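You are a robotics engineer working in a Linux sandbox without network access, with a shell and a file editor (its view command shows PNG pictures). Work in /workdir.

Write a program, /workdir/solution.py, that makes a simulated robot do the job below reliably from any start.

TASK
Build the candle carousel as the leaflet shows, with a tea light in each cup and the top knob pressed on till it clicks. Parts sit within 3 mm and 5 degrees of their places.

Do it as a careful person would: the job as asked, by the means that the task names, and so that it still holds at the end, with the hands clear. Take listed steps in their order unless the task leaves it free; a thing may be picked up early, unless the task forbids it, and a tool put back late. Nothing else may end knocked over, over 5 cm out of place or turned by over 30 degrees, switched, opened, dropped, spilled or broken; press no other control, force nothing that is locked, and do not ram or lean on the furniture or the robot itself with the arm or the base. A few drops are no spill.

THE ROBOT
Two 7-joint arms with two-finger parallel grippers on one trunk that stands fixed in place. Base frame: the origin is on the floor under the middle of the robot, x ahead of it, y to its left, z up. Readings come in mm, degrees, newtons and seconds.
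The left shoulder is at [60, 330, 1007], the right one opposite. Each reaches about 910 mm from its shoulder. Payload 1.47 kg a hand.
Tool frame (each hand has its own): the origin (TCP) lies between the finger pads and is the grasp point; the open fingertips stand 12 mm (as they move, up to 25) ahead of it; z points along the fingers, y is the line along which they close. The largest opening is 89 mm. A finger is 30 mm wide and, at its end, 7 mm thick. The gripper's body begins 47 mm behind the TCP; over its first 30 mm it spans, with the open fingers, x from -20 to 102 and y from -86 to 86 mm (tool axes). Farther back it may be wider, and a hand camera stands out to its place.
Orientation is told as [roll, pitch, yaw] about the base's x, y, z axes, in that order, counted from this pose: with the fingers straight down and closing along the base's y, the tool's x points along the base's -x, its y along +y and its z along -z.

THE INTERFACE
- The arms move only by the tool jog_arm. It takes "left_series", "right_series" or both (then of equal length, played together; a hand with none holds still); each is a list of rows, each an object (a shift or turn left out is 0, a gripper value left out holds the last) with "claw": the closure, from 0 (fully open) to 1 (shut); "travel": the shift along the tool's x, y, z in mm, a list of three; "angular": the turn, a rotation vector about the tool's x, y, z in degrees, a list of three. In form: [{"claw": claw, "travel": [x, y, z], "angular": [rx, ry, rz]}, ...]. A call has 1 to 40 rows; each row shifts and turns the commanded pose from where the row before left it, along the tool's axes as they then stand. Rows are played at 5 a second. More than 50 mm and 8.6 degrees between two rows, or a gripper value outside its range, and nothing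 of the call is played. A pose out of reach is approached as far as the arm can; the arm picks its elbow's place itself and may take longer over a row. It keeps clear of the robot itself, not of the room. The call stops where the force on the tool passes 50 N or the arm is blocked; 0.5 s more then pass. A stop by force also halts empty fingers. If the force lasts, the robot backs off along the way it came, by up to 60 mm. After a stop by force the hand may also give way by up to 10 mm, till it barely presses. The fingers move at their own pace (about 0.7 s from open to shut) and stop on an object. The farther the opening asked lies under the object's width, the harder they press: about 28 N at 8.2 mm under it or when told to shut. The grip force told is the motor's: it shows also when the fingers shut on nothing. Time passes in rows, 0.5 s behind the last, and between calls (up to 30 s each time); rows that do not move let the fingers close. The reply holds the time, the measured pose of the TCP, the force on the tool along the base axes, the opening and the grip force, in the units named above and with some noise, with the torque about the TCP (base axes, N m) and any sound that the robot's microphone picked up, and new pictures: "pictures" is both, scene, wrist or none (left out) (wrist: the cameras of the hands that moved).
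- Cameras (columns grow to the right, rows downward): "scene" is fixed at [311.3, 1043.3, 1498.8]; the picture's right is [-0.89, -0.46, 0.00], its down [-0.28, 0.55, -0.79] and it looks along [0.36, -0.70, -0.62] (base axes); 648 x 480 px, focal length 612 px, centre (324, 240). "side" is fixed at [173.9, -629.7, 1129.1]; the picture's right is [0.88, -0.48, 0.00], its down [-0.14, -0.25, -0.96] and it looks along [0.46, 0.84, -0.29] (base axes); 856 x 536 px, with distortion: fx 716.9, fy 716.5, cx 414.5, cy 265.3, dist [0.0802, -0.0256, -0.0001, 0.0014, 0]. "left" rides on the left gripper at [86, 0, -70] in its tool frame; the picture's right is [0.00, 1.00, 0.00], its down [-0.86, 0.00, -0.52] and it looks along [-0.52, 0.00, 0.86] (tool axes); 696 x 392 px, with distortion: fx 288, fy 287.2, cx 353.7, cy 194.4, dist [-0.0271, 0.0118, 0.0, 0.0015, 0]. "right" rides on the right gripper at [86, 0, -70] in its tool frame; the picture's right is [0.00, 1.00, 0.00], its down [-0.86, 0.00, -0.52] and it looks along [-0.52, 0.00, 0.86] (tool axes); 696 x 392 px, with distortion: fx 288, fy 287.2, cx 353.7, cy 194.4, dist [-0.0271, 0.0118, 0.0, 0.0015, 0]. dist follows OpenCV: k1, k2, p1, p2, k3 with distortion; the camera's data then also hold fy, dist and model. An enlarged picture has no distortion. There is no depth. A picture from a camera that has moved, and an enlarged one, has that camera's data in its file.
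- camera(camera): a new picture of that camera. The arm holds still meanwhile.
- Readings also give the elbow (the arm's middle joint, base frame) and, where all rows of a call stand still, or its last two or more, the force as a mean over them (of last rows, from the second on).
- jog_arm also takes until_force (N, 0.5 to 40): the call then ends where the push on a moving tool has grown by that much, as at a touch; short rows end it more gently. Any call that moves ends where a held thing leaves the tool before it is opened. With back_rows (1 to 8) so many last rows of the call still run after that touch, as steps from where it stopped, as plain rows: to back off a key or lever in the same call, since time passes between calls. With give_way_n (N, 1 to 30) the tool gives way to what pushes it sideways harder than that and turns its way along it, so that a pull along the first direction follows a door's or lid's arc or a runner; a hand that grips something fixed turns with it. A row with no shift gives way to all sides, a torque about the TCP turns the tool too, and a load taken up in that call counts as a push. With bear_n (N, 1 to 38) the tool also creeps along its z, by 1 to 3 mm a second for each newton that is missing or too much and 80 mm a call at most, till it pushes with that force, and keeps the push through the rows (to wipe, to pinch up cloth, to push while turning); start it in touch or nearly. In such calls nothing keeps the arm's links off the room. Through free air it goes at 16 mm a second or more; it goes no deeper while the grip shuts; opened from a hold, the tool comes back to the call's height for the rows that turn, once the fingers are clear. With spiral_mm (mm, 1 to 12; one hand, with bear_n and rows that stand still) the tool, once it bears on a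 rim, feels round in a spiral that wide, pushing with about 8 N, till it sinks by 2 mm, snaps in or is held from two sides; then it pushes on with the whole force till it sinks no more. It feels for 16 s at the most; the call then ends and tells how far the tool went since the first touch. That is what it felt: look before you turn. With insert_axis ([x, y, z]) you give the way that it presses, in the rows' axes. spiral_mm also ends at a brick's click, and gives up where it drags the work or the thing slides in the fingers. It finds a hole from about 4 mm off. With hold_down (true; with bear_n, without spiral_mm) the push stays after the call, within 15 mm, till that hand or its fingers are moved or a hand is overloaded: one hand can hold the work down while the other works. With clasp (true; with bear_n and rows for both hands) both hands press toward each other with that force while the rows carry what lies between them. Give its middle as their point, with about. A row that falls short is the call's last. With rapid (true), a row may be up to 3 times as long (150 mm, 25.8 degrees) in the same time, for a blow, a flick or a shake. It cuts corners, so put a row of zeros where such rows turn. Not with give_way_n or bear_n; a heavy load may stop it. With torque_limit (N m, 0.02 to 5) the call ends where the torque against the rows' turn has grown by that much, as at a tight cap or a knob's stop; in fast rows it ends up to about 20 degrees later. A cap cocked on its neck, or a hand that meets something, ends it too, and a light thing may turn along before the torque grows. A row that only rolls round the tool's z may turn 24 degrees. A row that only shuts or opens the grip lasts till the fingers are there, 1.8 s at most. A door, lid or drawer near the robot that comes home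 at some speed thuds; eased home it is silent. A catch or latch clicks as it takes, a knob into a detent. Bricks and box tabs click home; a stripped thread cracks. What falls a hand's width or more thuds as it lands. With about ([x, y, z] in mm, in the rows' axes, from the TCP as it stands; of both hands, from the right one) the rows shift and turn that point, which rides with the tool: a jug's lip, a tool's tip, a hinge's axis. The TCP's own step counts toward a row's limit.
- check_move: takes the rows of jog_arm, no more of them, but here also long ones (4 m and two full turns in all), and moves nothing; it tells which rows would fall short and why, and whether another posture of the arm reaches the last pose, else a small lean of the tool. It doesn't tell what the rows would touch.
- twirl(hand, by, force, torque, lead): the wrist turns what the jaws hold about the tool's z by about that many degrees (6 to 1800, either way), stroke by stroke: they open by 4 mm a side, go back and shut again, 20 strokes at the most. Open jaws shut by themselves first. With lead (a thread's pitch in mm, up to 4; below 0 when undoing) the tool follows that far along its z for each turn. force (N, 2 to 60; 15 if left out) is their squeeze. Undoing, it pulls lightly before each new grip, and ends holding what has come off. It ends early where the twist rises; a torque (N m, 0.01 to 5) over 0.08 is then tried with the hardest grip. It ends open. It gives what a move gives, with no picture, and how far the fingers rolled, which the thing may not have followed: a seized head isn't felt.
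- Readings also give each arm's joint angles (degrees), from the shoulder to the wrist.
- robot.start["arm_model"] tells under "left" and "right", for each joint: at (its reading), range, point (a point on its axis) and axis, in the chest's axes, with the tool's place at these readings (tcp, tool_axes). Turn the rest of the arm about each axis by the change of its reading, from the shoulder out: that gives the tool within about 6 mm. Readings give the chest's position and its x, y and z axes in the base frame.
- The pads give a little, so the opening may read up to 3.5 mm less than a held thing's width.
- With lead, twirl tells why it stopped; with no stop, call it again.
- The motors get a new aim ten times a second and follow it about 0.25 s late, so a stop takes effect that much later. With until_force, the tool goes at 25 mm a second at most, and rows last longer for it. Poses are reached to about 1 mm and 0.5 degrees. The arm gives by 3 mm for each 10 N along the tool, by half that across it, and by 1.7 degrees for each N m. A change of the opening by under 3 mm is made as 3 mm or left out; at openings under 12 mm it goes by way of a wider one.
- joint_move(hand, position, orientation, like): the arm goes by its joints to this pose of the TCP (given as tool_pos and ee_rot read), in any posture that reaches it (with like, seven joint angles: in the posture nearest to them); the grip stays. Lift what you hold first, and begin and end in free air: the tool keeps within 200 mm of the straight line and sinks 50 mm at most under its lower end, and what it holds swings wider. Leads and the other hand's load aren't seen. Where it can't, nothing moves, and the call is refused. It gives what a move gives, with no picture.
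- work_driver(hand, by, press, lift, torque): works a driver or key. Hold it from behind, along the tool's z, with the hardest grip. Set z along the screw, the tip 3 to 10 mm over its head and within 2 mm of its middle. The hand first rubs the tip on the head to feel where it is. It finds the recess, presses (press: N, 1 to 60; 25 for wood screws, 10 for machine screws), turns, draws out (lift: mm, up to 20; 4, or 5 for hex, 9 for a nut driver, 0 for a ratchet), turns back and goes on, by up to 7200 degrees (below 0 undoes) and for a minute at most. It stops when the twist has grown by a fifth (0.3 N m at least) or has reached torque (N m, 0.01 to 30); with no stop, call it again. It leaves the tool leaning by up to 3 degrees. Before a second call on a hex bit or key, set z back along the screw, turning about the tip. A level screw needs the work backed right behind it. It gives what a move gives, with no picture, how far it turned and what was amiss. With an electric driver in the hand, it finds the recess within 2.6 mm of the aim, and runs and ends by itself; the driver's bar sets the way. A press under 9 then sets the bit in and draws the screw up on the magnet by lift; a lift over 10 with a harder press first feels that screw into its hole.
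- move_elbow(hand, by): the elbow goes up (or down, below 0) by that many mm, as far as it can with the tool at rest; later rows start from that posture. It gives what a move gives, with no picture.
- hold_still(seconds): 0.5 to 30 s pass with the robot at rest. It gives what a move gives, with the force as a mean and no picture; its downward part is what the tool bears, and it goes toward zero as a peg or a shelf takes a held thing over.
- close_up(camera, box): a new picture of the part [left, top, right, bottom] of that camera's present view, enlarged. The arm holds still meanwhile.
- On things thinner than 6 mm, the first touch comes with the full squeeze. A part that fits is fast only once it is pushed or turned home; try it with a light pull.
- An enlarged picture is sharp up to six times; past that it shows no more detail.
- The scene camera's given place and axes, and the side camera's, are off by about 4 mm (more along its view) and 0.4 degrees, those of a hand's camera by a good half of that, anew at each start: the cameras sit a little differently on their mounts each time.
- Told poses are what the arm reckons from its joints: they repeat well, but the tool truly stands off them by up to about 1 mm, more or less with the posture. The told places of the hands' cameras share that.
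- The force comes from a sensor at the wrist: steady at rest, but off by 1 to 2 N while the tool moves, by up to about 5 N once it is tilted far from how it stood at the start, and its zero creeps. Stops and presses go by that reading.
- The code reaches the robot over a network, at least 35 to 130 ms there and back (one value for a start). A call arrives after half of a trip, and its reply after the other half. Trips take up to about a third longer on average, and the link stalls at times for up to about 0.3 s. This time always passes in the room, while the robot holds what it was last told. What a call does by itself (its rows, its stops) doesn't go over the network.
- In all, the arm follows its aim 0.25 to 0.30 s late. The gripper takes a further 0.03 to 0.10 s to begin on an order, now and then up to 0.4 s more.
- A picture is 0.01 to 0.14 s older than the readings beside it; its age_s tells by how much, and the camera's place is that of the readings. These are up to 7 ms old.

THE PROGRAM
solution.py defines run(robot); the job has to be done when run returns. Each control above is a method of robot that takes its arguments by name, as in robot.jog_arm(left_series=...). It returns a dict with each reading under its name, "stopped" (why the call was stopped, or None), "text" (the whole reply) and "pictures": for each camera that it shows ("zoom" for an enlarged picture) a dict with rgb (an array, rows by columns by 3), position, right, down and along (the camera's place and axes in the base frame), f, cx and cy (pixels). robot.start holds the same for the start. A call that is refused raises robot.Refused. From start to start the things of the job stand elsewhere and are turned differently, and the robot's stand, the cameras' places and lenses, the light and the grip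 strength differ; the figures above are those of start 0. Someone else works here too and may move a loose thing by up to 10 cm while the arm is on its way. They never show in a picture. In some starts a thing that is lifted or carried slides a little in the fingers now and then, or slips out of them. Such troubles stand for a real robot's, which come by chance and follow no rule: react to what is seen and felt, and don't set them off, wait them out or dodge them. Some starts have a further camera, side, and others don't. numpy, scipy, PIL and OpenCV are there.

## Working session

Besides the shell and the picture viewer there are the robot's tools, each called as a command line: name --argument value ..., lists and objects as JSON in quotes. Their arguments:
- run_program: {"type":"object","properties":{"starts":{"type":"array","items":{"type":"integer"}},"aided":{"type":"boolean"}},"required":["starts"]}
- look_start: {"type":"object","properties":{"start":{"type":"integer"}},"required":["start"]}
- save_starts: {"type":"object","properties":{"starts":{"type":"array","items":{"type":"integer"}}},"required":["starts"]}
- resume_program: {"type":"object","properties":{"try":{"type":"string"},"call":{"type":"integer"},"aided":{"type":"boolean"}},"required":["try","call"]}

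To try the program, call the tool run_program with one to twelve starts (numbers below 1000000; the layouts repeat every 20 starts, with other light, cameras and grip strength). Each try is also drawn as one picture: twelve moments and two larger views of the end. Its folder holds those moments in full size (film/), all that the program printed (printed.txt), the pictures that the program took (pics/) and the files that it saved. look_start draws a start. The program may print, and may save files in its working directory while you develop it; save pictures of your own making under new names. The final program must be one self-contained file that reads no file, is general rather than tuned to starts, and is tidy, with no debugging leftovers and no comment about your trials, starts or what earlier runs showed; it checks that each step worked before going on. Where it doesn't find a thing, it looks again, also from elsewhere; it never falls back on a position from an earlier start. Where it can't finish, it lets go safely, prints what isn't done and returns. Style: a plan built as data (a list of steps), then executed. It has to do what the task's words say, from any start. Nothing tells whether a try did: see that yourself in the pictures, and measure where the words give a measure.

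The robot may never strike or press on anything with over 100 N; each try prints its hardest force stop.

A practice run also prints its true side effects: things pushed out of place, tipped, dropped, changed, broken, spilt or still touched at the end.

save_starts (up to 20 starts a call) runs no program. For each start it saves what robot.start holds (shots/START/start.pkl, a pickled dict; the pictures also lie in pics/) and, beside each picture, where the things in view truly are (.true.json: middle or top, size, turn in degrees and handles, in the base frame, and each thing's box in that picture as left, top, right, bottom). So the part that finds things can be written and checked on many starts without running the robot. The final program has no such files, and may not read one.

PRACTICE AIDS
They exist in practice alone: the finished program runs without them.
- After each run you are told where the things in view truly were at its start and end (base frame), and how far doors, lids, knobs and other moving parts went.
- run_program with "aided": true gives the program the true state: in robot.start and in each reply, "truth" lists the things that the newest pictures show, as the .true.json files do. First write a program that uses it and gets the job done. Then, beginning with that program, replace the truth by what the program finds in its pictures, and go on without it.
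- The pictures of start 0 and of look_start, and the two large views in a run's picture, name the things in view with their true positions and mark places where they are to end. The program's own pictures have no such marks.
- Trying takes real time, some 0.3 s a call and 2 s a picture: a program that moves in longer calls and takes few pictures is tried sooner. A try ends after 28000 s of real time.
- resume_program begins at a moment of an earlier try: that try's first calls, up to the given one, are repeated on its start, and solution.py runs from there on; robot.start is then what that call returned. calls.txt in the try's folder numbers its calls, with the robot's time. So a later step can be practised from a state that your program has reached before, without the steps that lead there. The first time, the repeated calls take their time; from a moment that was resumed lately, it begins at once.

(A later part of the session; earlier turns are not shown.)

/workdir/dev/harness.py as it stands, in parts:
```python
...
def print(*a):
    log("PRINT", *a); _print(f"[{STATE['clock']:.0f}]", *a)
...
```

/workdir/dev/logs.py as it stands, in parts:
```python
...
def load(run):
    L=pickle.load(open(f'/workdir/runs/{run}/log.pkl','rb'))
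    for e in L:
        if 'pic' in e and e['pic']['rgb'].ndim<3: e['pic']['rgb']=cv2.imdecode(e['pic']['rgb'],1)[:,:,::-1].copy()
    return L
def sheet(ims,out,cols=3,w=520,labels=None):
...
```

```bash
cd /workdir/dev; sed -n 940,1316p final.py
```

```text
                 for yaw in np.arange(0, kind.period or 1, 10)]
        seats = [seat.pose for seat in self.scene.free_seats(kind)]
        guesses = sorted([*whole.likely_poses(kind, poses, self.TILE, cover),
                          *whole.likely_poses(kind, seats, 4, cover)], key=lambda guess: -guess[0])
        tried = Scene()
        for _, pose in guesses:
            if len(self.scene.of(kind)) == kind.count or len(tried) > missing + 3:
                break
            thing = Thing(kind, pose)
            if not tried.has(thing) and not self.scene.has(thing):
                tried.append(thing)
                support = self.measure(thing, in_sight=0.25) or 0
                if support >= self.FOUND and not self.scene.has(thing):
                    self.scene.append(thing)
                    self.scene.settle(thing, self.LEEWAY)


# ---------------------------------------------------------------------------- the job

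LOOKOUTS = ((540, -50, 0), (530, -200, 20), (530, 110, 20), (470, -50, 30))  # from the shoulder
PROBES = ((0, 0), (0, 0), (1, 0), (-1, 0), (0, 1), (0, -1))


class Worker:
    """One arm with its camera. It takes parts, seats them and sets them down."""

    def __init__(self, robot, side, scene):
        self.scene, self.arm = scene, Arm(robot, side)
        self.reach, self.eye = self.arm.reach, Eye(robot, self.arm, scene)
        shoulder = self.reach.shoulder
        self.lookouts = [np.r_[shoulder + [ahead, outward * np.sign(shoulder[1]), up], 0, 31, 0]
                         for ahead, outward, up in LOOKOUTS]
        self.taken_from, self.tries = None, Counter()

    @property
    def held(self):
        return next((thing for thing in self.scene if thing.host is self.arm), None)

    def space(self, width, without=(), load=None):
        things = [t for t in self.scene if t is not self.held and t not in without]
        return Space(self.reach, self.scene.table, things, width, load)

    def seat_space(self, seat):
        """The room for the hand as it lets go at this seat."""
        kind, host = seat.kind, seat.host
        return self.space(kind.width + kind.let_go, [host, host.host] + self.scene.loose(kind))

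    def travel(self, goal):
        space = self.space(self.arm.width, load=self.held)
        if space.clearance(self.arm.stance) < 1:
            self.arm.move(shifted(self.arm.stance, up=30), stride=6)
        for stance, room in space.route(self.arm.stance, goal):
            self.arm.move(stance, stride=max(8.0, 1.85 * room))

    def best_stance(self, kind, pose, grip, space, rise):
        """The roomiest stance that holds a part of this kind upright at this pose, and its ease."""
        bearing = self.reach.bearing(pose[:3, 3])
        if kind.period:
            turns = wrap(yaw_of(pose) + np.arange(0, 360, kind.period) - bearing)
        else:
            turns = np.arange(-160, 161, 4)
        best_ease, best = -np.inf, None
        for turn in sorted(turns, key=abs):
            cost = 0 if kind.period else abs(turn) / 80
            if best_ease >= Space.ROOMY - cost:
                break
            turned = levelled(pose) @ frame(yaw=bearing + turn - yaw_of(pose))
            stance = self.reach.stance_of(turned @ inverse(grip))
            cost += max(0, abs(stance[5]) - 6) / 4
            ease = space.ease([shifted(stance, up=up) for up in np.linspace(0, rise, 3)]) - cost
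            if ease > best_ease:
                best_ease, best = ease, stance
        return best_ease, best

    def choose(self, goal, round_goal):
        """The part to take to this seat or spot, and the tilt that leaves room at both ends."""
        kind, options = goal.kind, []
        for rank, tilt in enumerate(kind.tilts):
            grip = grip_for(kind, tilt)
            placing = self.best_stance(kind, goal.pose, grip, round_goal, kind.depth + 20)[0]
            for part in self.scene.loose(kind):
                space = self.space(kind.width + kind.gape, [part])
                ease = min(placing, self.best_stance(kind, part.pose, grip, space, kind.hover)[0])
                cost = (0.4 * rank + norm(part.position - goal.position) / 100
                        + 2 * self.tries[goal, tilt] + 2 * self.tries[part])
                if ease >= 1:
                    options.append((min(ease, 8) - cost, part, tilt))
        if not options:
            raise Setback(f"no {kind.name} is found that the hand can reach and take")
        _, part, tilt = max(options, key=lambda option: option[0])
        self.tries.update([(goal, tilt), part])
        return part, tilt

    def pick(self, part, tilt):
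        kind, arm = part.kind, self.arm
        grip, opening = grip_for(kind, tilt), min(kind.width + kind.gape, FULL_OPENING)
        for _ in range(3):
            expected, space = part.position, self.space(opening, [part])
            stance = self.best_stance(kind, part.pose, grip, space, kind.hover)[1]
            self.travel(shifted(stance, up=kind.hover))
            arm.grip(opening)
            if not self.eye.sees(part):
                self.scene.remove(part)
                raise Setback(f"the {kind.name} is no longer where it was")
            if norm(part.position - expected) < 6:
                break
        part.put(kind.facing(part.pose, hand_frame(stance) @ grip))
        stance, expected = self.reach.stance_of(levelled(part.pose) @ inverse(grip)), part.position
        arm.move(shifted(stance, up=kind.top - kind.pad_low + 8), stride=14)
        taken = (not arm.lower(stance[2], force=8, stride=5)
                 and self.eye.sees(part) and norm(part.position - expected) < 4)
        if taken:
            arm.grip(kind.width - 13)
        if not taken or not self.grips(kind):
            arm.grip(opening)
            arm.move(shifted(arm.stance, up=kind.hover), stride=8)
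            self.scene.remove(part)
            raise Setback(f"the {kind.name} is not between the fingers")
        self.taken_from = part.pose
        self.scene.add_holder(part)
        part.hand_to(arm)
        part.place[1, 3] = 0
        arm.move(shifted(arm.stance, up=16), stride=4)
        arm.move(shifted(arm.stance, up=29), stride=14)
        self.eye.measure(part)

    def grips(self, kind):
        self.arm.settle()
        return abs(self.arm.width - kind.width) < 3.5

    def approach(self, part, pose, space):
        """Brings the part near this pose, to look at both; tells if the part is seen."""
        stance = self.best_stance(part.kind, pose, part.place, space, part.kind.depth + 20)[1]
        (ahead, aside, up), space = part.kind.peek, self.space(self.arm.width, load=part)
        peeks = [shifted(stance, share * ahead, share * side * aside, up, tilt)
                 for share in (1, 0.5, 0) for tilt in (0, 6, 12) for side in (1, -1)]
        self.travel(max(peeks, key=lambda peek: min(space.ease([peek]), 5)))
        return self.eye.sees(part)

    def seating_stance(self, part, pose, space, fall):
        """The stance that brings the part to this pose, upright if there is room for that."""
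        kind, options = part.kind, []
        yaw = yaw_of(kind.facing(pose, part.pose))
        for lean, turn in itertools.product((0, -2, 2, -4, 4), (0,) if kind.period else (0, -6, 6)):
            target = frame(*apply(pose, kind.tip), yaw + turn, lean) @ frame(*-kind.tip)
            stance = self.reach.stance_of(target @ inverse(part.place))
            ease = space.ease([shifted(stance, up=up) for up in (fall, 15, 30)])
            if ease >= 1:
                options.append((min(ease, 2.5) - abs(lean) / 3 - abs(turn) / 30, stance))
        return max(options, key=lambda option: option[0])[1] if options else None

    def insert(self, part, pose, space, rim, probe):
        """Lowers the part to this pose and tells if it went in; if not, lifts it off again.

        Where the pads would meet the rim round it, the part is left to fall the last bit."""
        kind, arm = part.kind, self.arm
        fall = max(0, rim + 0.3 - pad_height(kind, part.place))
        stance = self.seating_stance(part, pose, space, fall)
        if stance is None:
            return False
        entry = shifted(stance, *probe, up=kind.depth + 3)
        arm.move(shifted(entry, up=7), stride=10)
        arm.move(entry, stride=4)
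        for force in (5, 10):
            arm.lower(stance[2] + (fall or -force - 4), force, stride=1.5)
            if arm.height - stance[2] < fall + 1.5:
                return True
        if arm.height - stance[2] < kind.depth / 2:
            return True
        arm.move(shifted(entry, up=7), stride=4)
        return False

    def let_go(self, part):
        kind, arm = part.kind, self.arm
        arm.grip(min(kind.width + kind.let_go, FULL_OPENING))
        part.hand_to(None)
        arm.move(shifted(arm.stance, up=max(kind.top - kind.pad_low + 12, 30)), stride=10)

    def place(self, part, seat):
        """Seats the held part, feeling round for the way in, and looks how it sits."""
        kind = part.kind
        for probe in PROBES:
            if not self.approach(part, seat.pose, self.seat_space(seat)):
                raise Setback(f"the {kind.name} is not seen in the hand")
            if not self.eye.sees(seat.host):
                raise Setback(f"the {seat.host.kind.name} is not seen")
            if self.insert(part, seat.pose, self.seat_space(seat), kind.rim, probe):
                break
        else:
            raise Setback(f"the {kind.name} does not go into its seat")
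        self.let_go(part)
        seat.take(part)
        self.eye.measure(seat.host)
        seen = self.eye.sees(part, tilt=2)
        self.scene.settle(part)
        if not (seen and part.seat):
            part.hand_to(None)
            raise Setback(f"the {kind.name} does not sit well")

    def set_down(self, part, pose):
        """Puts the held part on the mat or into its holder."""
        space = self.space(part.kind.width + part.kind.let_go)
        for probe in PROBES:
            self.approach(part, pose, space)
            if self.insert(part, pose, space, 0, probe):
                break
        else:
            self.arm.lower(self.arm.height - part.kind.depth - 30, force=5, stride=2)
        self.let_go(part)

    def empty_hand(self):
        """Returns what the hand still holds to where it came from."""
        part = self.held
        if part and self.grips(part.kind):
            self.set_down(part, self.taken_from)
        elif part:
            self.scene.remove(part)

    def unfold(self):
        self.arm.unfold(self.lookouts[0])
        self.arm.grip(FULL_OPENING)

    def calibrate(self):
        for lookout in self.lookouts:
            self.travel(lookout)
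            if self.eye.calibrate():
                return
        raise Setback("the fingers are not seen clearly")

    def withdraw(self):
        """Takes the empty hand clear of the work and of the other hand."""
        self.empty_hand()
        outermost = max(self.lookouts, key=lambda lookout: abs(lookout[1]))
        self.travel(shifted(outermost, ahead=-60, up=40))


class Builder(Worker):
    """The left arm, which carries out the steps of the plan with the right one for a helper."""

    def __init__(self, robot):
        super().__init__(robot, "left", Scene())
        self.helper = Worker(robot, "right", self.scene)
        self.tour = itertools.cycle(self.lookouts)

    def next_seat(self, kind):
        """Far seats come first; the fan is kept in balance by filling opposite slots in turn."""
        seats = self.scene.free_seats(kind)
        if kind is BLADE:
            numbers = [seat.number for seat in seats]
            seats = [seat for seat in seats if (seat.number + 3) % 6 not in numbers] or seats
        return max(seats, key=lambda seat: norm(seat.position - self.reach.shoulder))

    def free_spot(self):
        """A place well within the mat that is clear of the things and near to both arms."""
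        points = self.space(0).points[:, :2]

        def merit(spot):
            within = cv2.pointPolygonTest(self.scene.mat, spot[:2].tolist(), True)
            stretch = max(norm(spot - worker.reach.shoulder) for worker in (self, self.helper))
            return min(within, norm(points - spot[:2], axis=1).min(), 60) - stretch / 5

        return frame(*max(self.scene.tiles(15), key=merit))

    def fetch(self, kind):
        """Has the helper bring a part of this kind to a free spot."""
        helper, spot = self.helper, Thing(kind, self.free_spot())
        part, tilt = helper.choose(spot, helper.space(kind.width + kind.gape))
        self.withdraw()
        helper.unfold()
        try:
            helper.calibrate()
            helper.pick(part, tilt)
            helper.set_down(part, spot.pose)
        finally:
            helper.withdraw()
            helper.arm.fold()

    def prepare(self):
        self.helper.arm.fold()
        self.unfold()

    def survey(self):
        """Looks over the mat, each time from another place, till no part is missing."""
        self.empty_hand()
        for _ in self.lookouts:
            self.travel(next(self.tour))
            self.arm.grip(FULL_OPENING)
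            self.eye.survey()
            if all(len(self.scene.of(kind)) == kind.count for kind in LEAFLET):
                break

    def fit(self, kind):
        seat = self.next_seat(kind)
        try:
            part, tilt = self.choose(seat, self.seat_space(seat))
        except Setback:
            if kind.peg:
                raise
            self.fetch(kind)
            part, tilt = self.choose(seat, self.seat_space(seat))
        self.pick(part, tilt)
        self.place(part, seat)

    def press(self, kind):
        """Pushes the part down with the shut fingertips, harder and harder, till it clicks."""
        part, arm = self.scene.seated(kind)[0], self.arm
        grip = frame(z=-kind.top - fingertip(0))
        stance = self.best_stance(kind, part.pose, grip, self.space(0, [part]), 20)[1]
        self.travel(shifted(stance, up=20))
        arm.grip(0)
        arm.move(shifted(stance, up=6), stride=6)
        for force in (15, 28, 40):
            if not arm.clicked:
                arm.lower(stance[2] - 1.4 * force, force, stride=force / 10)
        arm.move(shifted(stance, up=30), stride=8)
        if not arm.clicked:
            raise Setback(f"the {kind.name} has not clicked")

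    def inspect(self):
        self.survey()
        for kind in LEAFLET:
            if len(self.scene.seated(kind)) < kind.count:
                raise Setback(f"a {kind.name} is not in its seat")

    def has_done(self, step):
        if step.action == "fit":
            return len(self.scene.seated(step.kind)) >= step.number
        return step.action == "press" and self.arm.clicked

    def do(self, step):
        action = getattr(self, step.action)
        if step.kind:
            action(step.kind)
        else:
            action()


@dataclass(frozen=True)
class Step:
    action: str
    kind: Kind = None
    number: int = 1

    def __str__(self):
        return f"{self.action} {self.kind.name} {self.number}" if self.kind else self.action


PLAN = [Step("prepare"),
        Step("calibrate"),
        Step("survey"),
        *(Step("fit", kind, n + 1) for kind in LEAFLET for n in range(kind.count)),
        Step("press", KNOB),
        Step("inspect"),
        Step("withdraw")]
MOST_SETBACKS = 5


def run(robot):
    """Works through the plan. After a setback it looks over the mat again and goes on."""
    builder, setbacks, index = Builder(robot), Counter(), 0
    while index < len(PLAN):
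        step = PLAN[index]
        try:
            if not builder.has_done(step):
                builder.do(step)
            index += 1
        except (Setback, robot.Refused) as setback:
            print(f"{step}: {setback}")
            setbacks[step] += 1
            if setbacks[step] > MOST_SETBACKS:
                undone = itertools.filterfalse(builder.has_done, PLAN[index:])
                print("Not done:", ", ".join(map(str, undone)))
                with suppress(Setback, robot.Refused):
                    builder.withdraw()
                return
            index = min(index, PLAN.index(Step("survey")))
    print("The carousel is built, and its knob has clicked.")
```

```bash
cd /workdir/dev; cat harness.py; cat off.py; ls ../runs | tail -30; ls ../runs/037_start106 ../runs/025_start64 | head -40
```

```text
# ============================================================ development harness (not part of the final program)
import pickle, time, sys, traceback
np.set_printoptions(precision=1, suppress=True, linewidth=200)
LOG, OUT, STATE = [], open('out.txt', 'w'), {'clock': 0, 'truth': None, 'pic': None, 'reply': None}
_print = print
def log(*a):
    _print(f"[{STATE['clock']:6.1f} #{STATE.get('n', 0)}]", *a, file=OUT, flush=True)
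def print(*a):
    log("PRINT", *a); _print(f"[{STATE['clock']:.0f}]", *a)
CENTRE = {"post": ("carousel post", [0, 0, 83.5]), "tree": ("wooden tree", [0, 0, 22.5]), "cup": ("candle cup", [0, 0, 6.5]),
          "tea light": ("tea light", [0, 0, 8]), "hub": ("fan hub", [0, 0, 7]), "blade": ("fan blade", [38, 0, 4]), "knob": ("knob", [0, 0, 11]), "base": ("base", [0, 0, -9])}

class Spy:
    def __init__(s, robot): s.robot, s.start, s.Refused = robot, robot.start, robot.Refused
    def __getattr__(s, name):
        def call(**k):
            r = getattr(s.robot, name)(**k)
            STATE['n'] = STATE.get('n', 0) + 1
            STATE['clock'] = r.get('clock', STATE['clock'])
            if r.get('pictures'): STATE['pic'], STATE['truth'] = next(iter(r['pictures'].values())), r.get('truth')
            if name == 'jog_arm': STATE['reply'] = r
            if r.get('heard'): log('      HEARD', r['heard'])
            if r.get('stopped') and 'as much as was asked' not in r['stopped']: log('      STOPPED', r['stopped'])
            return r
        return call

def wrapm(cls, name):
    def deco(f):
        old = getattr(cls, name)
        setattr(cls, name, lambda self, *a, **k: f(old, self, *a, **k))
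    return deco

def snapshot(eye):
    ix = {id(t): i for i, t in enumerate(eye.scene)}
    return [(t.kind.name, t.place.copy(), "hand" if t.host is eye.arm else ix.get(id(t.host)), t.seat and t.seat.number) for t in eye.scene]

def record(eye, tag, **k):
    pic = dict(STATE['pic']); pic['rgb'] = cv2.imencode('.jpg', pic['rgb'][:, :, ::-1], [cv2.IMWRITE_JPEG_QUALITY, 95, cv2.IMWRITE_JPEG_SAMPLING_FACTOR, cv2.IMWRITE_JPEG_SAMPLING_FACTOR_444])[1]
    LOG.append(dict(tag=tag, pic=pic, hand=eye.arm.pose, mount=eye.mount, width=eye.arm.width, truth=STATE['truth'], clock=STATE['clock'], n=STATE['n'], things=snapshot(eye), **k))

@wrapm(Eye, 'view')
def _(old, eye, points=None):
    v = old(eye, points)
    if points is None: record(eye, ('whole',))
    return v

@wrapm(Eye, 'calibrate')
def _(old, eye):
    m = eye.mount; ok = old(eye); record(eye, ('fingers',)); log('mount shift', (eye.mount - m)[:3, 3], 'told', m[:3, 3], ok); return ok

@wrapm(Eye, 'measure')
def _(old, eye, thing, *a, **k):
    f = sys._getframe(2); names = []
    while f and len(names) < 8: names.append(f.f_code.co_name); f = f.f_back
    who = next((n for n in names if n in ('pick', 'approach', 'place', 'search', 'check', 'survey', 'find_base', 'press', 'turn_up', 'set_down', 'regrip')), '?')
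    eye.arm.settle(); before = thing.pose; q = old(eye, thing, *a, **k); T = thing.pose
    U = upright(eye.arm.pose)[:3, :3]
    d = np.r_[(T[:3, 3] - before[:3, 3]) @ U, Rotation.from_matrix(T[:3, :3] @ before[:3, :3].T).as_rotvec(degrees=True) @ U]
    extra = ''
    if thing.seat: off = inverse(thing.seat.pose) @ T; extra = f' seat-off {off[:3, 3]} lean {lean_of(off):.1f} yaw {yaw_of(off):.1f}'
    name, c = CENTRE.get(thing.kind.name, ('zzz', 0))
    tr = [t for t in STATE['truth'] or [] if name in t['name']]
    if tr:
        t = min(tr, key=lambda t: norm(apply(T, c) - t['centre']))
        if norm(apply(T, c) - t['centre']) < 30: extra += f" truth-mine {(t['centre'] - apply(T, c)) @ U} tilt {t['tilt']}"
    log(f"    see#{len(LOG)} {who} {thing.kind.name}{' held' if thing.host is eye.arm else ''} q={q if q is None else round(float(q), 2)} at {T[:3, 3]} lean {lean_of(T):.1f} d {d}{extra}")
    record(eye, (who, thing.kind.name), before=before, after=T, q=q, index=next((i for i, t in enumerate(eye.scene) if t is thing), None), held=thing.host is eye.arm)
    return q

@wrapm(Arm, 'lower')
def _(old, arm, height, force, stride):
    aim = arm.aim[:3, 3].copy(); met = old(arm, height, force, stride); r = STATE['reply']
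    log(f"    lower {force} N met {met} z {arm.height:.1f} gap {arm.height - STATE.get('home', height):.1f} side {(arm.pose[:3, 3] - aim)[:2] @ upright(arm.pose)[:2, :2]} F {np.array(r[arm.side + '_ft_force'])} w {arm.width}")
    return met

@wrapm(Arm, 'grip')
def _(old, arm, width):
    old(arm, width)
    if abs(arm.width - width) > 2: log(f"    grip {width:.1f} -> {arm.width} F {STATE['reply'][arm.side + '_gripper_force']}")

@wrapm(Space, 'route')
def _(old, space, a, b):
    t = time.process_time(); legs = old(space, a, b)
    log('    route to', b, np.array([r for _, r in legs]), f'{time.process_time() - t:.1f}s'); return legs

@wrapm(Worker, 'pick')
def _(old, b, part, *a):
    log('PICK' if b.arm.side == 'left' else 'PICK RIGHT', part.kind.name, part.position, a if np.ndim(a[0]) == 0 else ''); STATE.pop('home', None); return old(b, part, *a)

@wrapm(Worker, 'seating_stance')
def _(old, b, part, *a):
    stance = old(b, part, *a)
    if stance is not None: STATE['home'] = stance[2]
    log('  INSERT', part.kind.name, stance if stance is not None else '[no room]', 'pad', round(pad_height(part.kind, part.place), 1)); return stance

@wrapm(Worker, 'insert')
def _(old, b, part, *a):
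    ok = old(b, part, *a); STATE.pop('home', None)
    log('  INSERTED' if ok else '  JAMMED', part.kind.name); return ok

_run = run
def run(robot):
    try:
        _run(Spy(robot))
    except Exception:
        log(traceback.format_exc()); raise
    finally:
        log('END cpu', round(time.process_time()))
        pickle.dump(LOG, open('log.pkl', 'wb'))
import os; os.environ['OMP_NUM_THREADS']='1'; os.environ['OPENBLAS_NUM_THREADS']='1'
from final import *; from logs import *; import time, sys
cv2.setNumThreads(1); np.set_printoptions(precision=2, suppress=True, linewidth=170)
K={k.name:k for k in (BASE,POST,TREE,CUP,LIGHT,HUB,BLADE,KNOB)}
OFF=pickle.load(open('/workdir/dev/off.pkl','rb'))
def camera_frame(picture):
    camera = frame(*picture["position"]); camera[:3, :3] = Rotation.from_matrix(np.c_[picture["right"], picture["down"], picture["along"]]).as_matrix(); return camera
def poses_of(e):
    T = e['things']
    def pose(i):
        name, place, host, seat = T[i]
        return place if host is None else (e['hand'] if host == 'hand' else pose(host)) @ place
    return [pose(i) for i in range(len(T))]
def view_of(e,off=None):
    p=pic(e)
    if off is None: return View(p,e['hand']@e['mount'])
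    C=camera_frame(p); C[:3,3]-=e['hand'][:3,:3]@off
    if 'dist' in p:
        A=np.array([[p['f'],0,p['cx']-.5],[0,p['fy'],p['cy']-.5],[0,0,1]]); B=A.copy(); B[1,1]=B[0,0]
        p['rgb']=cv2.undistort(p['rgb'],A,np.array(p['dist']),None,B)
    return View(p,C)
def others_of(e,i,P=None):
    P=P or poses_of(e)
    return [([Solid(corners_of(p)) for p in fingers(e['width'])],e['hand'])]+[(K[t[0]].body,P[k]) for k,t in enumerate(e['things']) if k!=i and t[0] in K]
def draw(view, solids, pose, others=(), s=2, im=None, crop=False, gamma=1):
    if im is None: im = cv2.resize((view.rgb**gamma*255).astype(np.uint8), None, fx=s, fy=s, interpolation=cv2.INTER_CUBIC)
    P, N, _ = view.outline(solids, pose, others)
    if not len(P): return im
    U = view.project(P); sup = view.support(view.edges,U[:,None], N[:,None])
    for u, q in zip((U + .5) * s - .5, sup):
        cv2.circle(im, tuple(np.round(u * 16).astype(int)), 12, (0, 0, 255) if q > .4 else (255, 0, 255), -1, cv2.LINE_AA, 4)
    if crop:
        lo = np.maximum((U.min(0) - 15) * s, 0).astype(int); hi = ((U.max(0) + 15) * s).astype(int)
        im = im[lo[1]:hi[1], lo[0]:hi[0]]
    return im
def shown(e):
    v=view_of(e)
    if 'after' not in e: return (v.rgb*255).astype(np.uint8)
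    k=K[e['tag'][1]]
    return draw(v,k.body+k.marks+(k.peg if e['held'] else ()),e['after'],others_of(e,e['index']))
def show(run,ids,cols=3,w=600,out='/tmp/a.png'):
    L=raw(run); sheet([shown(L[i]) for i in ids],out,cols=cols,w=w,labels=[f"{i} {L[i]['tag']} {L[i].get('q') and round(float(L[i]['q']),2)}" for i in ids])
class Dummy:
    start=pickle.load(open('/workdir/shots/0/start.pkl','rb'))
def builder_of(e):
    b=Builder(Dummy()); b.arm.pose=b.arm.aim=e['hand'].copy(); b.arm.width=e['width']
    b.scene[:]=[Thing(K.get(t[0]) or Kind('holder',0,WHITE,(block(-11,11,-11,11,-12,0),)),t[1]) for t in e['things']]
    for t,(n,p,h,s) in zip(b.scene,e['things']):
        t.host=b.arm if h=='hand' else None if h is None else b.scene[h]
        if s is not None: t.seat=Seat(t.kind,t.host,s)
    return b
029_start76
030_start76
031_start76
032_start76
033_start88
033_start89
033_start90
033_start91
033_start92
033_start93
033_start94
033_start95
033_start96
033_start97
033_start98
033_start99
034_start98
036_start98
037_start100
037_start101
037_start102
037_start103
037_start104
037_start105
037_start106
037_start107
037_start108
037_start109
037_start110
037_start111
../runs/025_start64:
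calls.txt
film
film.png
log.pkl
out.txt
pics
printed.txt
solution.py

../runs/037_start106:
calls.txt
film
film.png
log.pkl
out.txt
pics
printed.txt
solution.py
```

```bash
cd /workdir/runs; grep -n "" 037_start106/calls.txt | sed -n 1,90p | cut -c1-260
```

```text
1:1 2.3 s joint_move
2:2 6.4 s joint_move
3:3 7.2 s jog_arm
4:4 8.0 s jog_arm
5:5 9.0 s hold_still
6:6 9.1 s close_up
7:7 16.4 s jog_arm
8:8 17.1 s jog_arm
9:9 18.2 s hold_still
10:10 18.2 s close_up
11:11 18.3 s close_up
12:12 21.5 s close_up
13:13 23.9 s close_up
14:14 24.6 s close_up
15:15 25.1 s close_up
16:16 26.1 s close_up
17:17 26.7 s close_up
18:18 27.5 s close_up
19:19 28.3 s close_up
20:20 30.3 s close_up
21:21 30.8 s close_up
22:22 31.3 s close_up
23:23 31.8 s close_up
24:24 36.7 s close_up
25:25 46.3 s close_up
26:26 46.9 s close_up
27:27 47.6 s close_up
28:28 48.2 s close_up
29:29 48.7 s close_up
30:30 49.6 s close_up
31:31 51.6 s close_up
32:32 51.7 s close_up
33:33 54.7 s jog_arm
34:34 55.9 s jog_arm
35:35 56.9 s hold_still
36:36 57.0 s close_up
37:37 58.1 s jog_arm
38:38 62.3 s jog_arm
39:39 63.4 s hold_still
40:40 63.4 s close_up
41:41 65.0 s jog_arm
42:42 66.0 s hold_still
43:43 67.6 s jog_arm
44:44 68.8 s jog_arm
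45:45 69.8 s hold_still
46:46 69.8 s close_up
47:47 73.3 s jog_arm
48:48 74.3 s hold_still
49:49 76.8 s jog_arm
50:50 78.2 s jog_arm
51:51 79.2 s hold_still
52:52 79.3 s close_up
53:53 79.3 s close_up
54:54 80.3 s close_up
55:55 80.8 s close_up
56:56 81.1 s close_up
57:57 81.5 s close_up
58:58 81.9 s close_up
59:59 82.5 s close_up
60:60 83.1 s close_up
61:61 83.5 s close_up
62:62 84.0 s close_up
63:63 84.4 s close_up
64:64 84.8 s close_up
65:65 85.4 s close_up
66:66 86.0 s close_up
67:67 86.6 s close_up
68:68 87.4 s close_up
69:69 88.0 s close_up
70:70 88.6 s close_up
71:71 89.2 s close_up
72:72 90.5 s close_up
73:73 91.3 s close_up
74:74 91.7 s close_up
75:75 92.5 s close_up
76:76 93.2 s close_up
77:77 96.6 s jog_arm
78:78 97.4 s jog_arm
79:79 98.4 s hold_still
80:80 98.5 s close_up
81:81 98.5 s close_up
82:82 99.4 s close_up
83:83 99.5 s close_up
84:84 99.9 s close_up
85:85 100.0 s close_up
86:86 100.1 s close_up
87:87 100.7 s close_up
88:88 101.5 s close_up
89:89 101.5 s close_up
90:90 101.6 s close_up
```

```bash
cd /workdir/runs; grep -n -A22 "PICK post" 037_start106/out.txt | head -40 | cut -c1-230; echo; grep -n -A22 "PICK post" 025_start64/out.txt | head -40 | cut -c1-230; echo; grep -n -A22 "PICK post" 037_start105/out.txt | head -26 | cut -c1-230
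```

```text
25:[  18.2 #32] PICK post [796.8  93.5 739.9] (26,)
26-[  18.2 #32]     route to [787.7  96.4 957.  -17.8  26.    0. ] [14.] 0.1s
27-[  56.9 #36]     see#23 pick post q=0.61 at [795.6  94.6 740.8] lean 0.2 d [-1.6  0.7  0.9 -0.1 -0.2  0. ]
28-[  62.3 #38]     lower 8 N met False z 868.3 gap 0.4 side [ 1.5 -0.4] F [1.  0.1 0.5] w 42.4
29-[  63.4 #40]     see#24 pick post q=0.64 at [795.3  94.7 740.6] lean 0.2 d [-0.2  0.  -0.2 -0.   0.  -0. ]
30-[  65.0 #41]     grip 2.0 -> 15.2 F 27.4
31-[  69.8 #46]     see#25 pick post held q=0.6 at [795.   94.7 786.5] lean 0.1 d [ 0.1 -0.3  1.1  0.2 -0.   0. ]
32-[  69.8 #46]     route to [717.9 250.2 893.8  -7.1  25.8   0.2] [10.] 0.2s
33-[  73.3 #47]       STOPPED stopped in row 10 (left hand): the held thing left the tool; the commanded pose is now the measured one
34-[  73.3 #47] PRINT fit post 1: stopped in row 10 (left hand): the held thing left the tool; the commanded pose is now the measured one
35-[  74.3 #48]     route to [ 590.   129.8 1027.2    0.    31.     0. ] [14.] 0.1s
36-[  79.2 #53]     see#27 survey base q=0.69 at [725.1 249.  744.7] lean 0.1 d [-0.3 -0.3 -0.5 -0.  -0.   0. ]
37-[  79.2 #54]     see#28 check tree q=0.69 at [796.2 -47.9 738. ] lean 0.1 d [-0.7  0.9 -0.4 -0.1  0.  -0. ]
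38-[  79.2 #55]     see#29 check tree q=0.65 at [796.   16.5 738.5] lean 0.1 d [-0.6  0.6 -0.4 -0.1 -0.  -0. ]
39-[  79.2 #56]     see#30 check cup q=0.6 at [705.5 -50.3 727.5] lean 0.2 d [-0.6  0.3 -0.3 -0.  -0.   0. ]
40-[  79.2 #57]     see#31 check cup q=0.57 at [ 705.4 -125.   728. ] lean 0.2 d [-0.7  0.1 -0.5  0.  -0.   0. ]
41-[  79.2 #58]     see#32 check cup q=0.59 at [705.6  99.7 727.5] lean 0.1 d [-0.4  0.3 -0.  -0.  -0.   0. ]
42-[  79.2 #59]     see#33 check cup q=0.58 at [705.6  24.8 727.5] lean 0.1 d [-0.5  0.2 -0.3 -0.  -0.   0. ]
43-[  79.2 #60]     see#34 check tea light q=0.59 at [ 615.6 -125.5  727.7] lean 0.6 d [-0.6  1.   0.1 -0.2 -0.   0. ]
44-[  79.2 #61]     see#35 check tea light q=0.63 at [615.6 -50.2 728.2] lean 0.5 d [-0.5  0.7  0.3 -0.2  0.  -0. ]
45-[  79.2 #62]     see#36 check tea light q=0.81 at [615.6  99.5 728.2] lean 0.5 d [-0.5  0.1  0.3 -0.2  0.1 -0. ]
46-[  79.2 #63]     see#37 check tea light q=0.64 at [615.7  24.8 728.4] lean 0.4 d [-0.5  0.6  0.6 -0.1  0.  -0. ]
47-[  79.2 #64]     see#38 check hub q=0.61 at [695.3 603.2 738.5] lean 0.3 d [-0.1 -0.1 -0.2  0.4  0.   0. ]

33:[  18.1 #40] PICK post [796.7  94.  739.6] (26,)
34-[  18.1 #40]     route to [787.6  96.9 956.7 -17.8  26.    0. ] [14.] 0.1s
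35-[  63.8 #44]     see#31 pick post q=0.61 at [795.   94.7 740.4] lean 0.1 d [-1.9  0.1  0.8 -0.  -0.1  0. ]
36-[  69.5 #46]     lower 8 N met False z 867.3 gap -0.2 side [-1.2  0.1] F [1.2 1.4 0.2] w 42.4
37-[  70.5 #48]     see#32 pick post q=0.64 at [794.8  95.1 740.5] lean 0.1 d [-0.3  0.3  0.1 -0.   0.  -0. ]
38-[  72.4 #49]     grip 6.0 -> 15.2 F 19.6
39-[  77.3 #54]     see#33 pick post held q=0.61 at [794.8  95.  785.2] lean 0.2 d [-0.2 -0.   0.3  0.2  0.2 -0. ]
40-[  77.3 #54]     route to [714.6 250.9 893.7  -6.8  26.3   0. ] [10.] 0.2s
41-[  80.7 #55]       STOPPED stopped in row 10 (left hand): the held thing left the tool; the commanded pose is now the measured one
42-[  80.7 #55] PRINT fit post 1: stopped in row 10 (left hand): the held thing left the tool; the commanded pose is now the measured one
43-[  81.8 #56]       HEARD thud
44-[  81.8 #56]     route to [ 590.   130.1 1027.1    0.    31.     0. ] [14.] 0.1s
45-[  86.9 #61]     see#35 survey base q=0.73 at [724.5 248.7 744.4] lean 0.1 d [-0.6 -1.1 -0.5 -0.  -0.  -0.1]
46-[  86.9 #62]     see#36 check tree q=0.69 at [796.3 -48.2 737.8] lean 0.1 d [-0.7  0.2 -0.2 -0.1 -0.   0. ]
47-[  86.9 #63]     see#37 check tree q=0.65 at [795.9  16.3 738.2] lean 0.1 d [-0.7 -0.1 -0.3 -0.1 -0.  -0. ]
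48-[  86.9 #64]     see#38 check cup q=0.59 at [ 705.7 -125.7  727.6] lean 0.3 d [-0.8 -0.4 -0.1 -0.  -0.   0. ]
49-[  86.9 #65]     see#39 check cup q=0.59 at [705.6 -50.7 727.5] lean 0.2 d [-0.8 -0.4 -0.1 -0.  -0.   0. ]
50-[  86.9 #66]     see#40 check cup q=0.6 at [705.4  99.4 726.9] lean 0.1 d [-0.5 -0.1  0.2 -0.  -0.   0. ]
51-[  86.9 #67]     see#41 check cup q=0.58 at [705.6  24.3 726.8] lean 0.2 d [-0.6 -0.1 -0.1 -0.  -0.   0. ]
52-[  86.9 #68]     see#42 check tea light q=0.61 at [ 615.8 -126.1  727.9] lean 0.6 d [-0.7  0.2  0.4 -0.2  0.   0. ]
53-[  86.9 #69]     see#43 check tea light q=0.63 at [615.7 -50.9 727.9] lean 0.6 d [-0.6  0.4  0.7 -0.2  0.   0. ]
54-[  86.9 #70]     see#44 check tea light q=0.82 at [615.3  99.1 728. ] lean 0.5 d [-0.6 -0.4  0.5 -0.2  0.1 -0. ]
55-[  86.9 #71]     see#45 check tea light q=0.63 at [615.5  24.3 728.4] lean 0.4 d [-0.6  0.1  0.9 -0.1 -0.   0. ]

25:[  18.0 #32] PICK post [795.7  93.2 739.1] (26,)
26-[  18.0 #32]     route to [786.6  96.2 956.2 -17.8  26.    0. ] [14.] 0.1s
27-[  56.7 #36]     see#23 pick post q=0.62 at [794.3  94.9 740.3] lean 0.2 d [-1.9  1.1  1.2  0.  -0.  -0. ]
28-[  62.4 #38]     lower 8 N met False z 867.7 gap 0.3 side [0.4 0. ] F [ 0.2 -0.1  0.2] w 42.4
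29-[  63.5 #40]     see#24 pick post q=0.63 at [794.7  95.3 740.6] lean 0.2 d [ 0.3  0.5  0.3  0.   0.  -0. ]
30-[  65.1 #41]     grip 2.0 -> 15.1 F 28.1
31-[  70.1 #46]     see#25 pick post held q=0.61 at [794.1  94.8 786. ] lean 0.2 d [-0.2  0.1  0.3  0.1  0.1 -0. ]
32-[  70.1 #46]     route to [714.2 250.7 893.1  -6.8  26.2  -0.1] [10.] 0.2s
33-[  74.7 #49]     see#26 approach post held q=0.63 at [724.4 249.9 766.4] lean 0.1 d [-0.1 -0.1  0.  -0.   0.   0. ]
34-[  74.7 #50]     see#27 place base q=0.78 at [724.3 249.7 744.2] lean 0.1 d [0.6 0.2 0.  0.  0.  0. ]
35-[  74.7 #50]   INSERT post [714.8 250.8 871.2  -6.9  26.2  -0. ] pad 98.8
36-[  81.5 #53]     lower 5 N met True z 871.8 gap 0.6 side [1.5 0.5] F [ 0.5 -0.4  0.6] w 15.1
37-[  81.5 #53]   INSERTED post
38-[  86.2 #57]     see#28 place base q=0.78 at [724.2 249.4 744.4] lean 0.1 d [-0.1 -0.3  0.2  0.  -0.  -0.1]
39-[  86.2 #58]     see#29 place post q=0.67 at [724.3 249.8 744.7] lean 0.2 d [ 0.1  0.4  0.3 -0.3  0.2  0. ] seat-off [0.2 0.4 0.3] lean 0.3 yaw 0.0
40-[  86.2 #58] PICK tree [795.   16.2 737.9] (28,)
41-[  86.2 #58]     route to [790.9  18.  834.4 -23.1  28.    0. ] [14. 14.] 0.2s
42-[  95.1 #63]     see#30 pick tree q=0.52 at [794.3  17.3 738.5] lean 0.2 d [-1.1  0.7  0.6 -0.1  0.1  0. ]
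43-[  99.7 #65]     lower 8 N met False z 770.1 gap 0.1 side [ 0.4 -0.2] F [ 0.2 -0.4 -0.1] w 41.6
44-[ 100.8 #67]     see#31 pick tree q=0.58 at [794.6  17.3 738.5] lean 0.2 d [ 0.3  0.1  0.  -0.1  0.   0. ]
45-[ 102.4 #68]     grip 13.0 -> 25.9 F 28.1
46-[ 107.4 #73]     see#32 pick tree held q=0.59 at [794.6  17.  783.6] lean 0.6 d [-0.1 -0.1  0.1 -0.4  0.1  0. ]
47-[ 107.4 #73]     route to [719.5 174.  797.7  14.4  28.2   0.6] [11.] 0.2s
```

View /workdir/runs/037_start106/film.png

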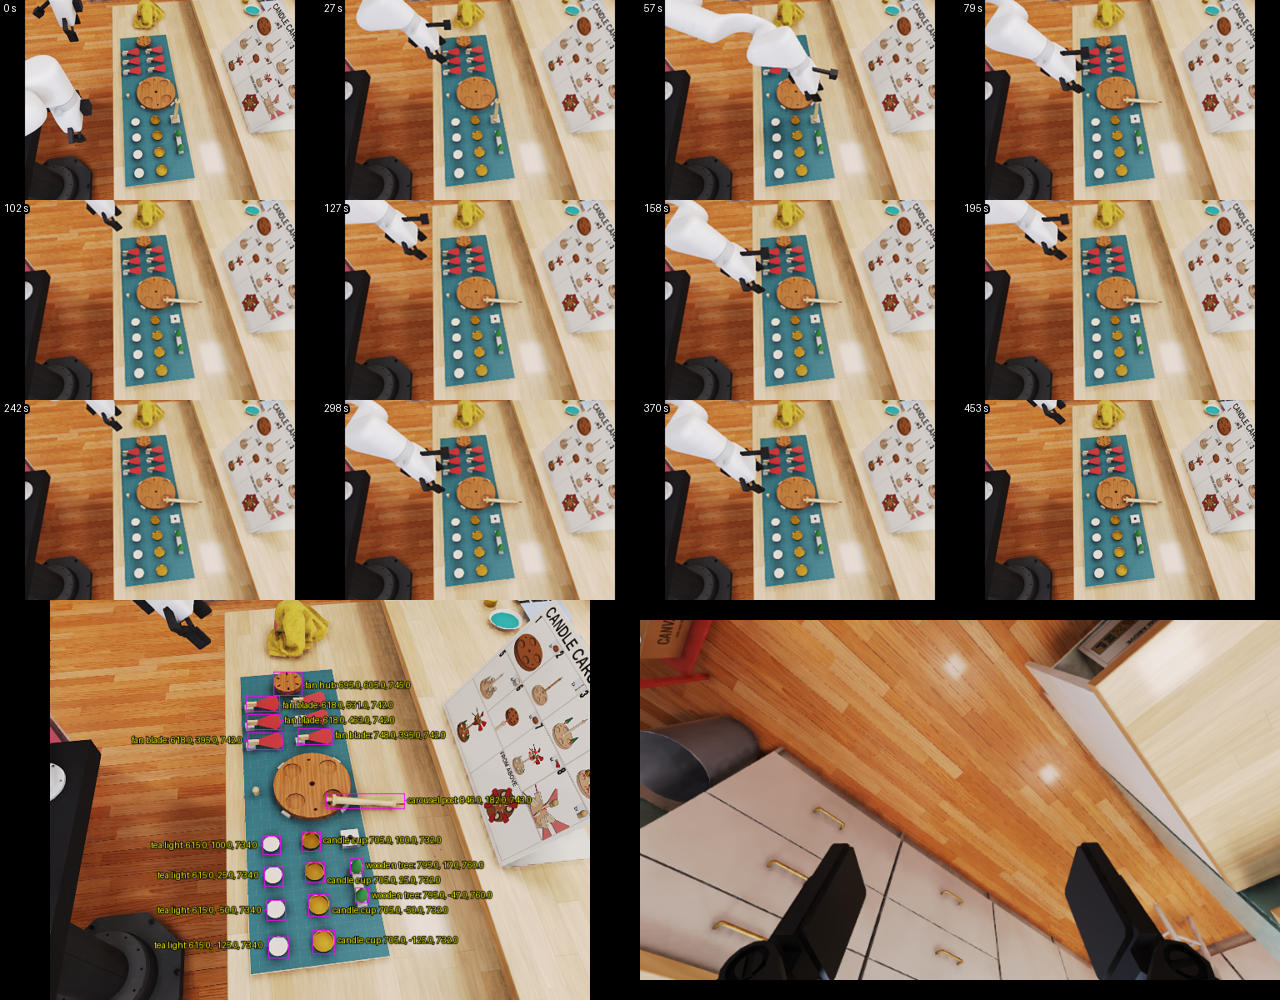

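```bash
cd /workdir/dev; cat kin.py; cat exp_drop.py; python - <<'E'
import pickle, numpy as np
np.set_printoptions(precision=2, suppress=True, linewidth=170)
s=pickle.load(open('/workdir/shots/0/start.pkl','rb'))
m=s['arm_model']['left']
for k,v in m.items(): print(k, np.array(v))
E
grep -l "held thing left" ../runs/*/out.txt | while read f; do echo $f $(grep -m2 "PRINT.*held thing left" $f | cut -c1-70); done
```

```text
import pickle, numpy as np
from scipy.spatial.transform import Rotation as Rot
from scipy.optimize import least_squares
R0=np.diag([-1.,1,-1])
def rz(a): return Rot.from_euler('z',a,degrees=True).as_matrix()
def ry(a): return Rot.from_euler('y',a,degrees=True).as_matrix()
def rx(a): return Rot.from_euler('x',a,degrees=True).as_matrix()
def toolR(az,tilt):
    "camera side toward azimuth az, fingers leaning toward az by tilt"
    return rz(az)@ry(-tilt)@np.diag([1.,-1,-1])
class Arm:
    def __init__(s,start,hand):
        m=start['arm_model'][hand]; s.at=np.array(m['at']); s.rng=np.array(m['range'])
        c=np.array(start['chest position'])
        s.pt=np.array(m['point'])+c; s.ax=np.array(m['axis']); s.ax/=np.linalg.norm(s.ax,axis=1)[:,None]
        s.tcp=np.array(m['tcp'])+c; s.R=np.array(m['tool_axes']).T
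    def fk(s,q,pts=False):
        R=np.eye(3);t=np.zeros(3);P=[];A=[]
        for i in range(7):
            P.append(R@s.pt[i]+t);A.append(R@s.ax[i])
            Ri=Rot.from_rotvec(s.ax[i]*np.radians(q[i]-s.at[i])).as_matrix()
            t=t+R@(s.pt[i]-Ri@s.pt[i]);R=R@Ri
        if pts: return R@s.tcp+t,R@s.R,np.array(P),np.array(A)
        return R@s.tcp+t,R@s.R
    def ik(s,p,R,q0,w=0.02):
        def f(q):
            a,B=s.fk(q)
            return np.r_[a-p,200*Rot.from_matrix(B@R.T).as_rotvec(),w*(q-q0)*0.1]
        r=least_squares(f,np.clip(q0,s.rng[:,0]+1,s.rng[:,1]-1),bounds=(s.rng[:,0],s.rng[:,1]))
        return r.x,np.linalg.norm(r.fun[:6])
if __name__=='__main__':
    np.set_printoptions(precision=1,suppress=True,linewidth=150)
    st=pickle.load(open('shots/4/start.pkl','rb'))
    L=Arm(st,'left')
    s2=pickle.load(open('shots/3/start.pkl','rb'))
    print(L.fk(np.array(s2['left_joint angles'])),s2['left_tool_pos'])
    q0=np.array([0,-30,0,90,0,60,0.])
    print(L.fk(q0,True))
    for name,p in [('post',(795,95,860)),('postup',(795,95,920)),('tree1',(795,17,765)),('tree2',(795,-47,765)),('tree2up',(795,-47,830)),('cup4',(705,-125,745)),('cup4up',(705,-125,830)),('tea4',(615,-125,745)),('hub',(695,605,760)),('hubtop',(695,250,950)),('hubtop+',(730,250,990)),('bl',(713,531,760))]:
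        p=np.array(p,float); az=np.degrees(np.arctan2(p[1]-330,p[0]-60))
        for tilt in (0,10,20,30,40):
            q,e=L.ik(p,toolR(az,tilt),q0)
            print(name,tilt,round(az),q,round(e,1))
def _run(robot):
    b = Builder(robot); rng = np.random.default_rng(zlib.crc32(robot.start['pictures']['left']['rgb'].tobytes()))
    b.park(None); b.calibrate(None); b.survey(None)
    def drop(kind):
        seats = b.scene.free_seats(kind); seat = seats[rng.integers(len(seats))]
        part, tilt = b.choose(seat); b.pick(part, tilt)
        DROP['rows'] = int(rng.integers(0, 16))
        try:
            b.approach(part, seat.pose, b.seat_space(seat))
            DROP['rows'] = 0; b.arm.move(shifted(b.arm.stance, up=1))
        except Setback as s: pass
        DROP['rows'] = None
        b.scene.remove(part); b.travel(b.lookouts[0]); b.arm.grip(FULL_OPENING); b.eye.view()
    plan = [(POST, 0), (TREE, 1), (TREE, 1), (CUP, 0), (CUP, 0), (CUP, 1), (CUP, 1), *[(LIGHT, 1)] * 4, (HUB, 0), *[(BLADE, 1)] * 6, (KNOB, 1)]
    for kind, d in plan:
        try:
            drop(kind) if d else b.fit(Step('fit', kind))
        except Exception as s:
            log('EXC', kind.name, repr(s)); DROP['rows'] = None
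            try: b.empty_hand(); b.travel(b.lookouts[0])
            except Exception as s: log('EXC2', repr(s))
    b.travel(b.lookouts[0]); b.arm.grip(FULL_OPENING); b.eye.view(corners_of(slab(560, 830, -150, 650, 726, 726)))
at [-36.98 -16.25 -19.58 114.98  -5.45  80.4  125.07]
range [[-175.  175.]
 [-116.  118.]
 [-175.  175.]
 [  -3.  181.]
 [-175.  175.]
 [ -95.  178.]
 [-175.  175.]]
point [[ 60.  330.    0. ]
 [ 60.  330.    0. ]
 [ -5.5 280.7 281.3]
 [ 21.9 323.3 295.1]
 [217.3 614.4 314.2]
 [217.3 614.4 314.2]
 [261.  676.6 217.2]]
axis [[ 0.    0.   -1.  ]
 [-0.6   0.8   0.  ]
 [ 0.22  0.17 -0.96]
 [-0.82  0.56 -0.09]
 [-0.57 -0.81  0.17]
 [-0.82  0.57 -0.  ]
 [-0.   -0.    1.  ]]
slides [False False False False False False False]
tcp [261.  676.6  67.4]
tool_axes [[-1.  0. -0.]
 [ 0.  1.  0.]
 [ 0.  0. -1.]]
../runs/014_start8/out.txt
../runs/018_start36/out.txt [ 466.0 #331] PRINT fit tea light 4: stopped in row 3 (left hand): the
../runs/019_start27/out.txt [ 398.9 #264] PRINT fit tea light 2: stopped in row 3 (left hand): the
../runs/021_start51/out.txt [ 462.6 #316] PRINT fit tea light 3: stopped in row 1 (left hand): the
../runs/021_start56/out.txt [ 506.1 #343] PRINT fit tea light 4: stopped in row 2 (left hand): the
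../runs/025_start60/out.txt [ 843.4 #560] PRINT fit knob 1: stopped in row 5 (left hand): the held
../runs/025_start64/out.txt [ 80.7 #55] PRINT fit post 1: stopped in row 10 (left hand): the held
../runs/027_start83/out.txt [ 527.1 #338] PRINT fit tea light 4: stopped in row 7 (left hand): the
../runs/027_start84/out.txt [ 531.4 #336] PRINT fit tea light 4: stopped in row 6 (left hand): the
../runs/037_start106/out.txt [ 73.3 #47] PRINT fit post 1: stopped in row 10 (left hand): the held
```

```bash
cd /workdir/dev; python - <<'E'
from off import *
for run in ('025_start64','037_start106'):
    L=raw(run)
    print(run,[ (i,e['tag']) for i,e in enumerate(L[:70]) if e['tag'][0] in('whole',) or e['tag'][-1]=='post'])
a=raw('025_start64'); b=raw('037_start106')
ims=[pic(a[33])['rgb'],pic(a[34])['rgb'],pic(a[35])['rgb'],pic(b[25])['rgb'],pic(b[26])['rgb'],pic(b[27])['rgb']]
sheet(ims,'/tmp/a.png',cols=3,w=660)
E
```

```text
025_start64 [(1, ('whole',)), (3, ('search', 'post')), (4, ('search', 'post')), (31, ('pick', 'post')), (32, ('pick', 'post')), (33, ('pick', 'post')), (34, ('whole',)), (54, ('search', 'post')), (55, ('search', 'post')), (56, ('search', 'post')), (57, ('search', 'post')), (58, ('search', 'post')), (59, ('whole',))]
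037_start106 [(1, ('whole',)), (3, ('search', 'post')), (23, ('pick', 'post')), (24, ('pick', 'post')), (25, ('pick', 'post')), (26, ('whole',)), (46, ('search', 'post')), (47, ('search', 'post')), (48, ('search', 'post')), (49, ('search', 'post')), (50, ('search', 'post')), (51, ('whole',))]
```

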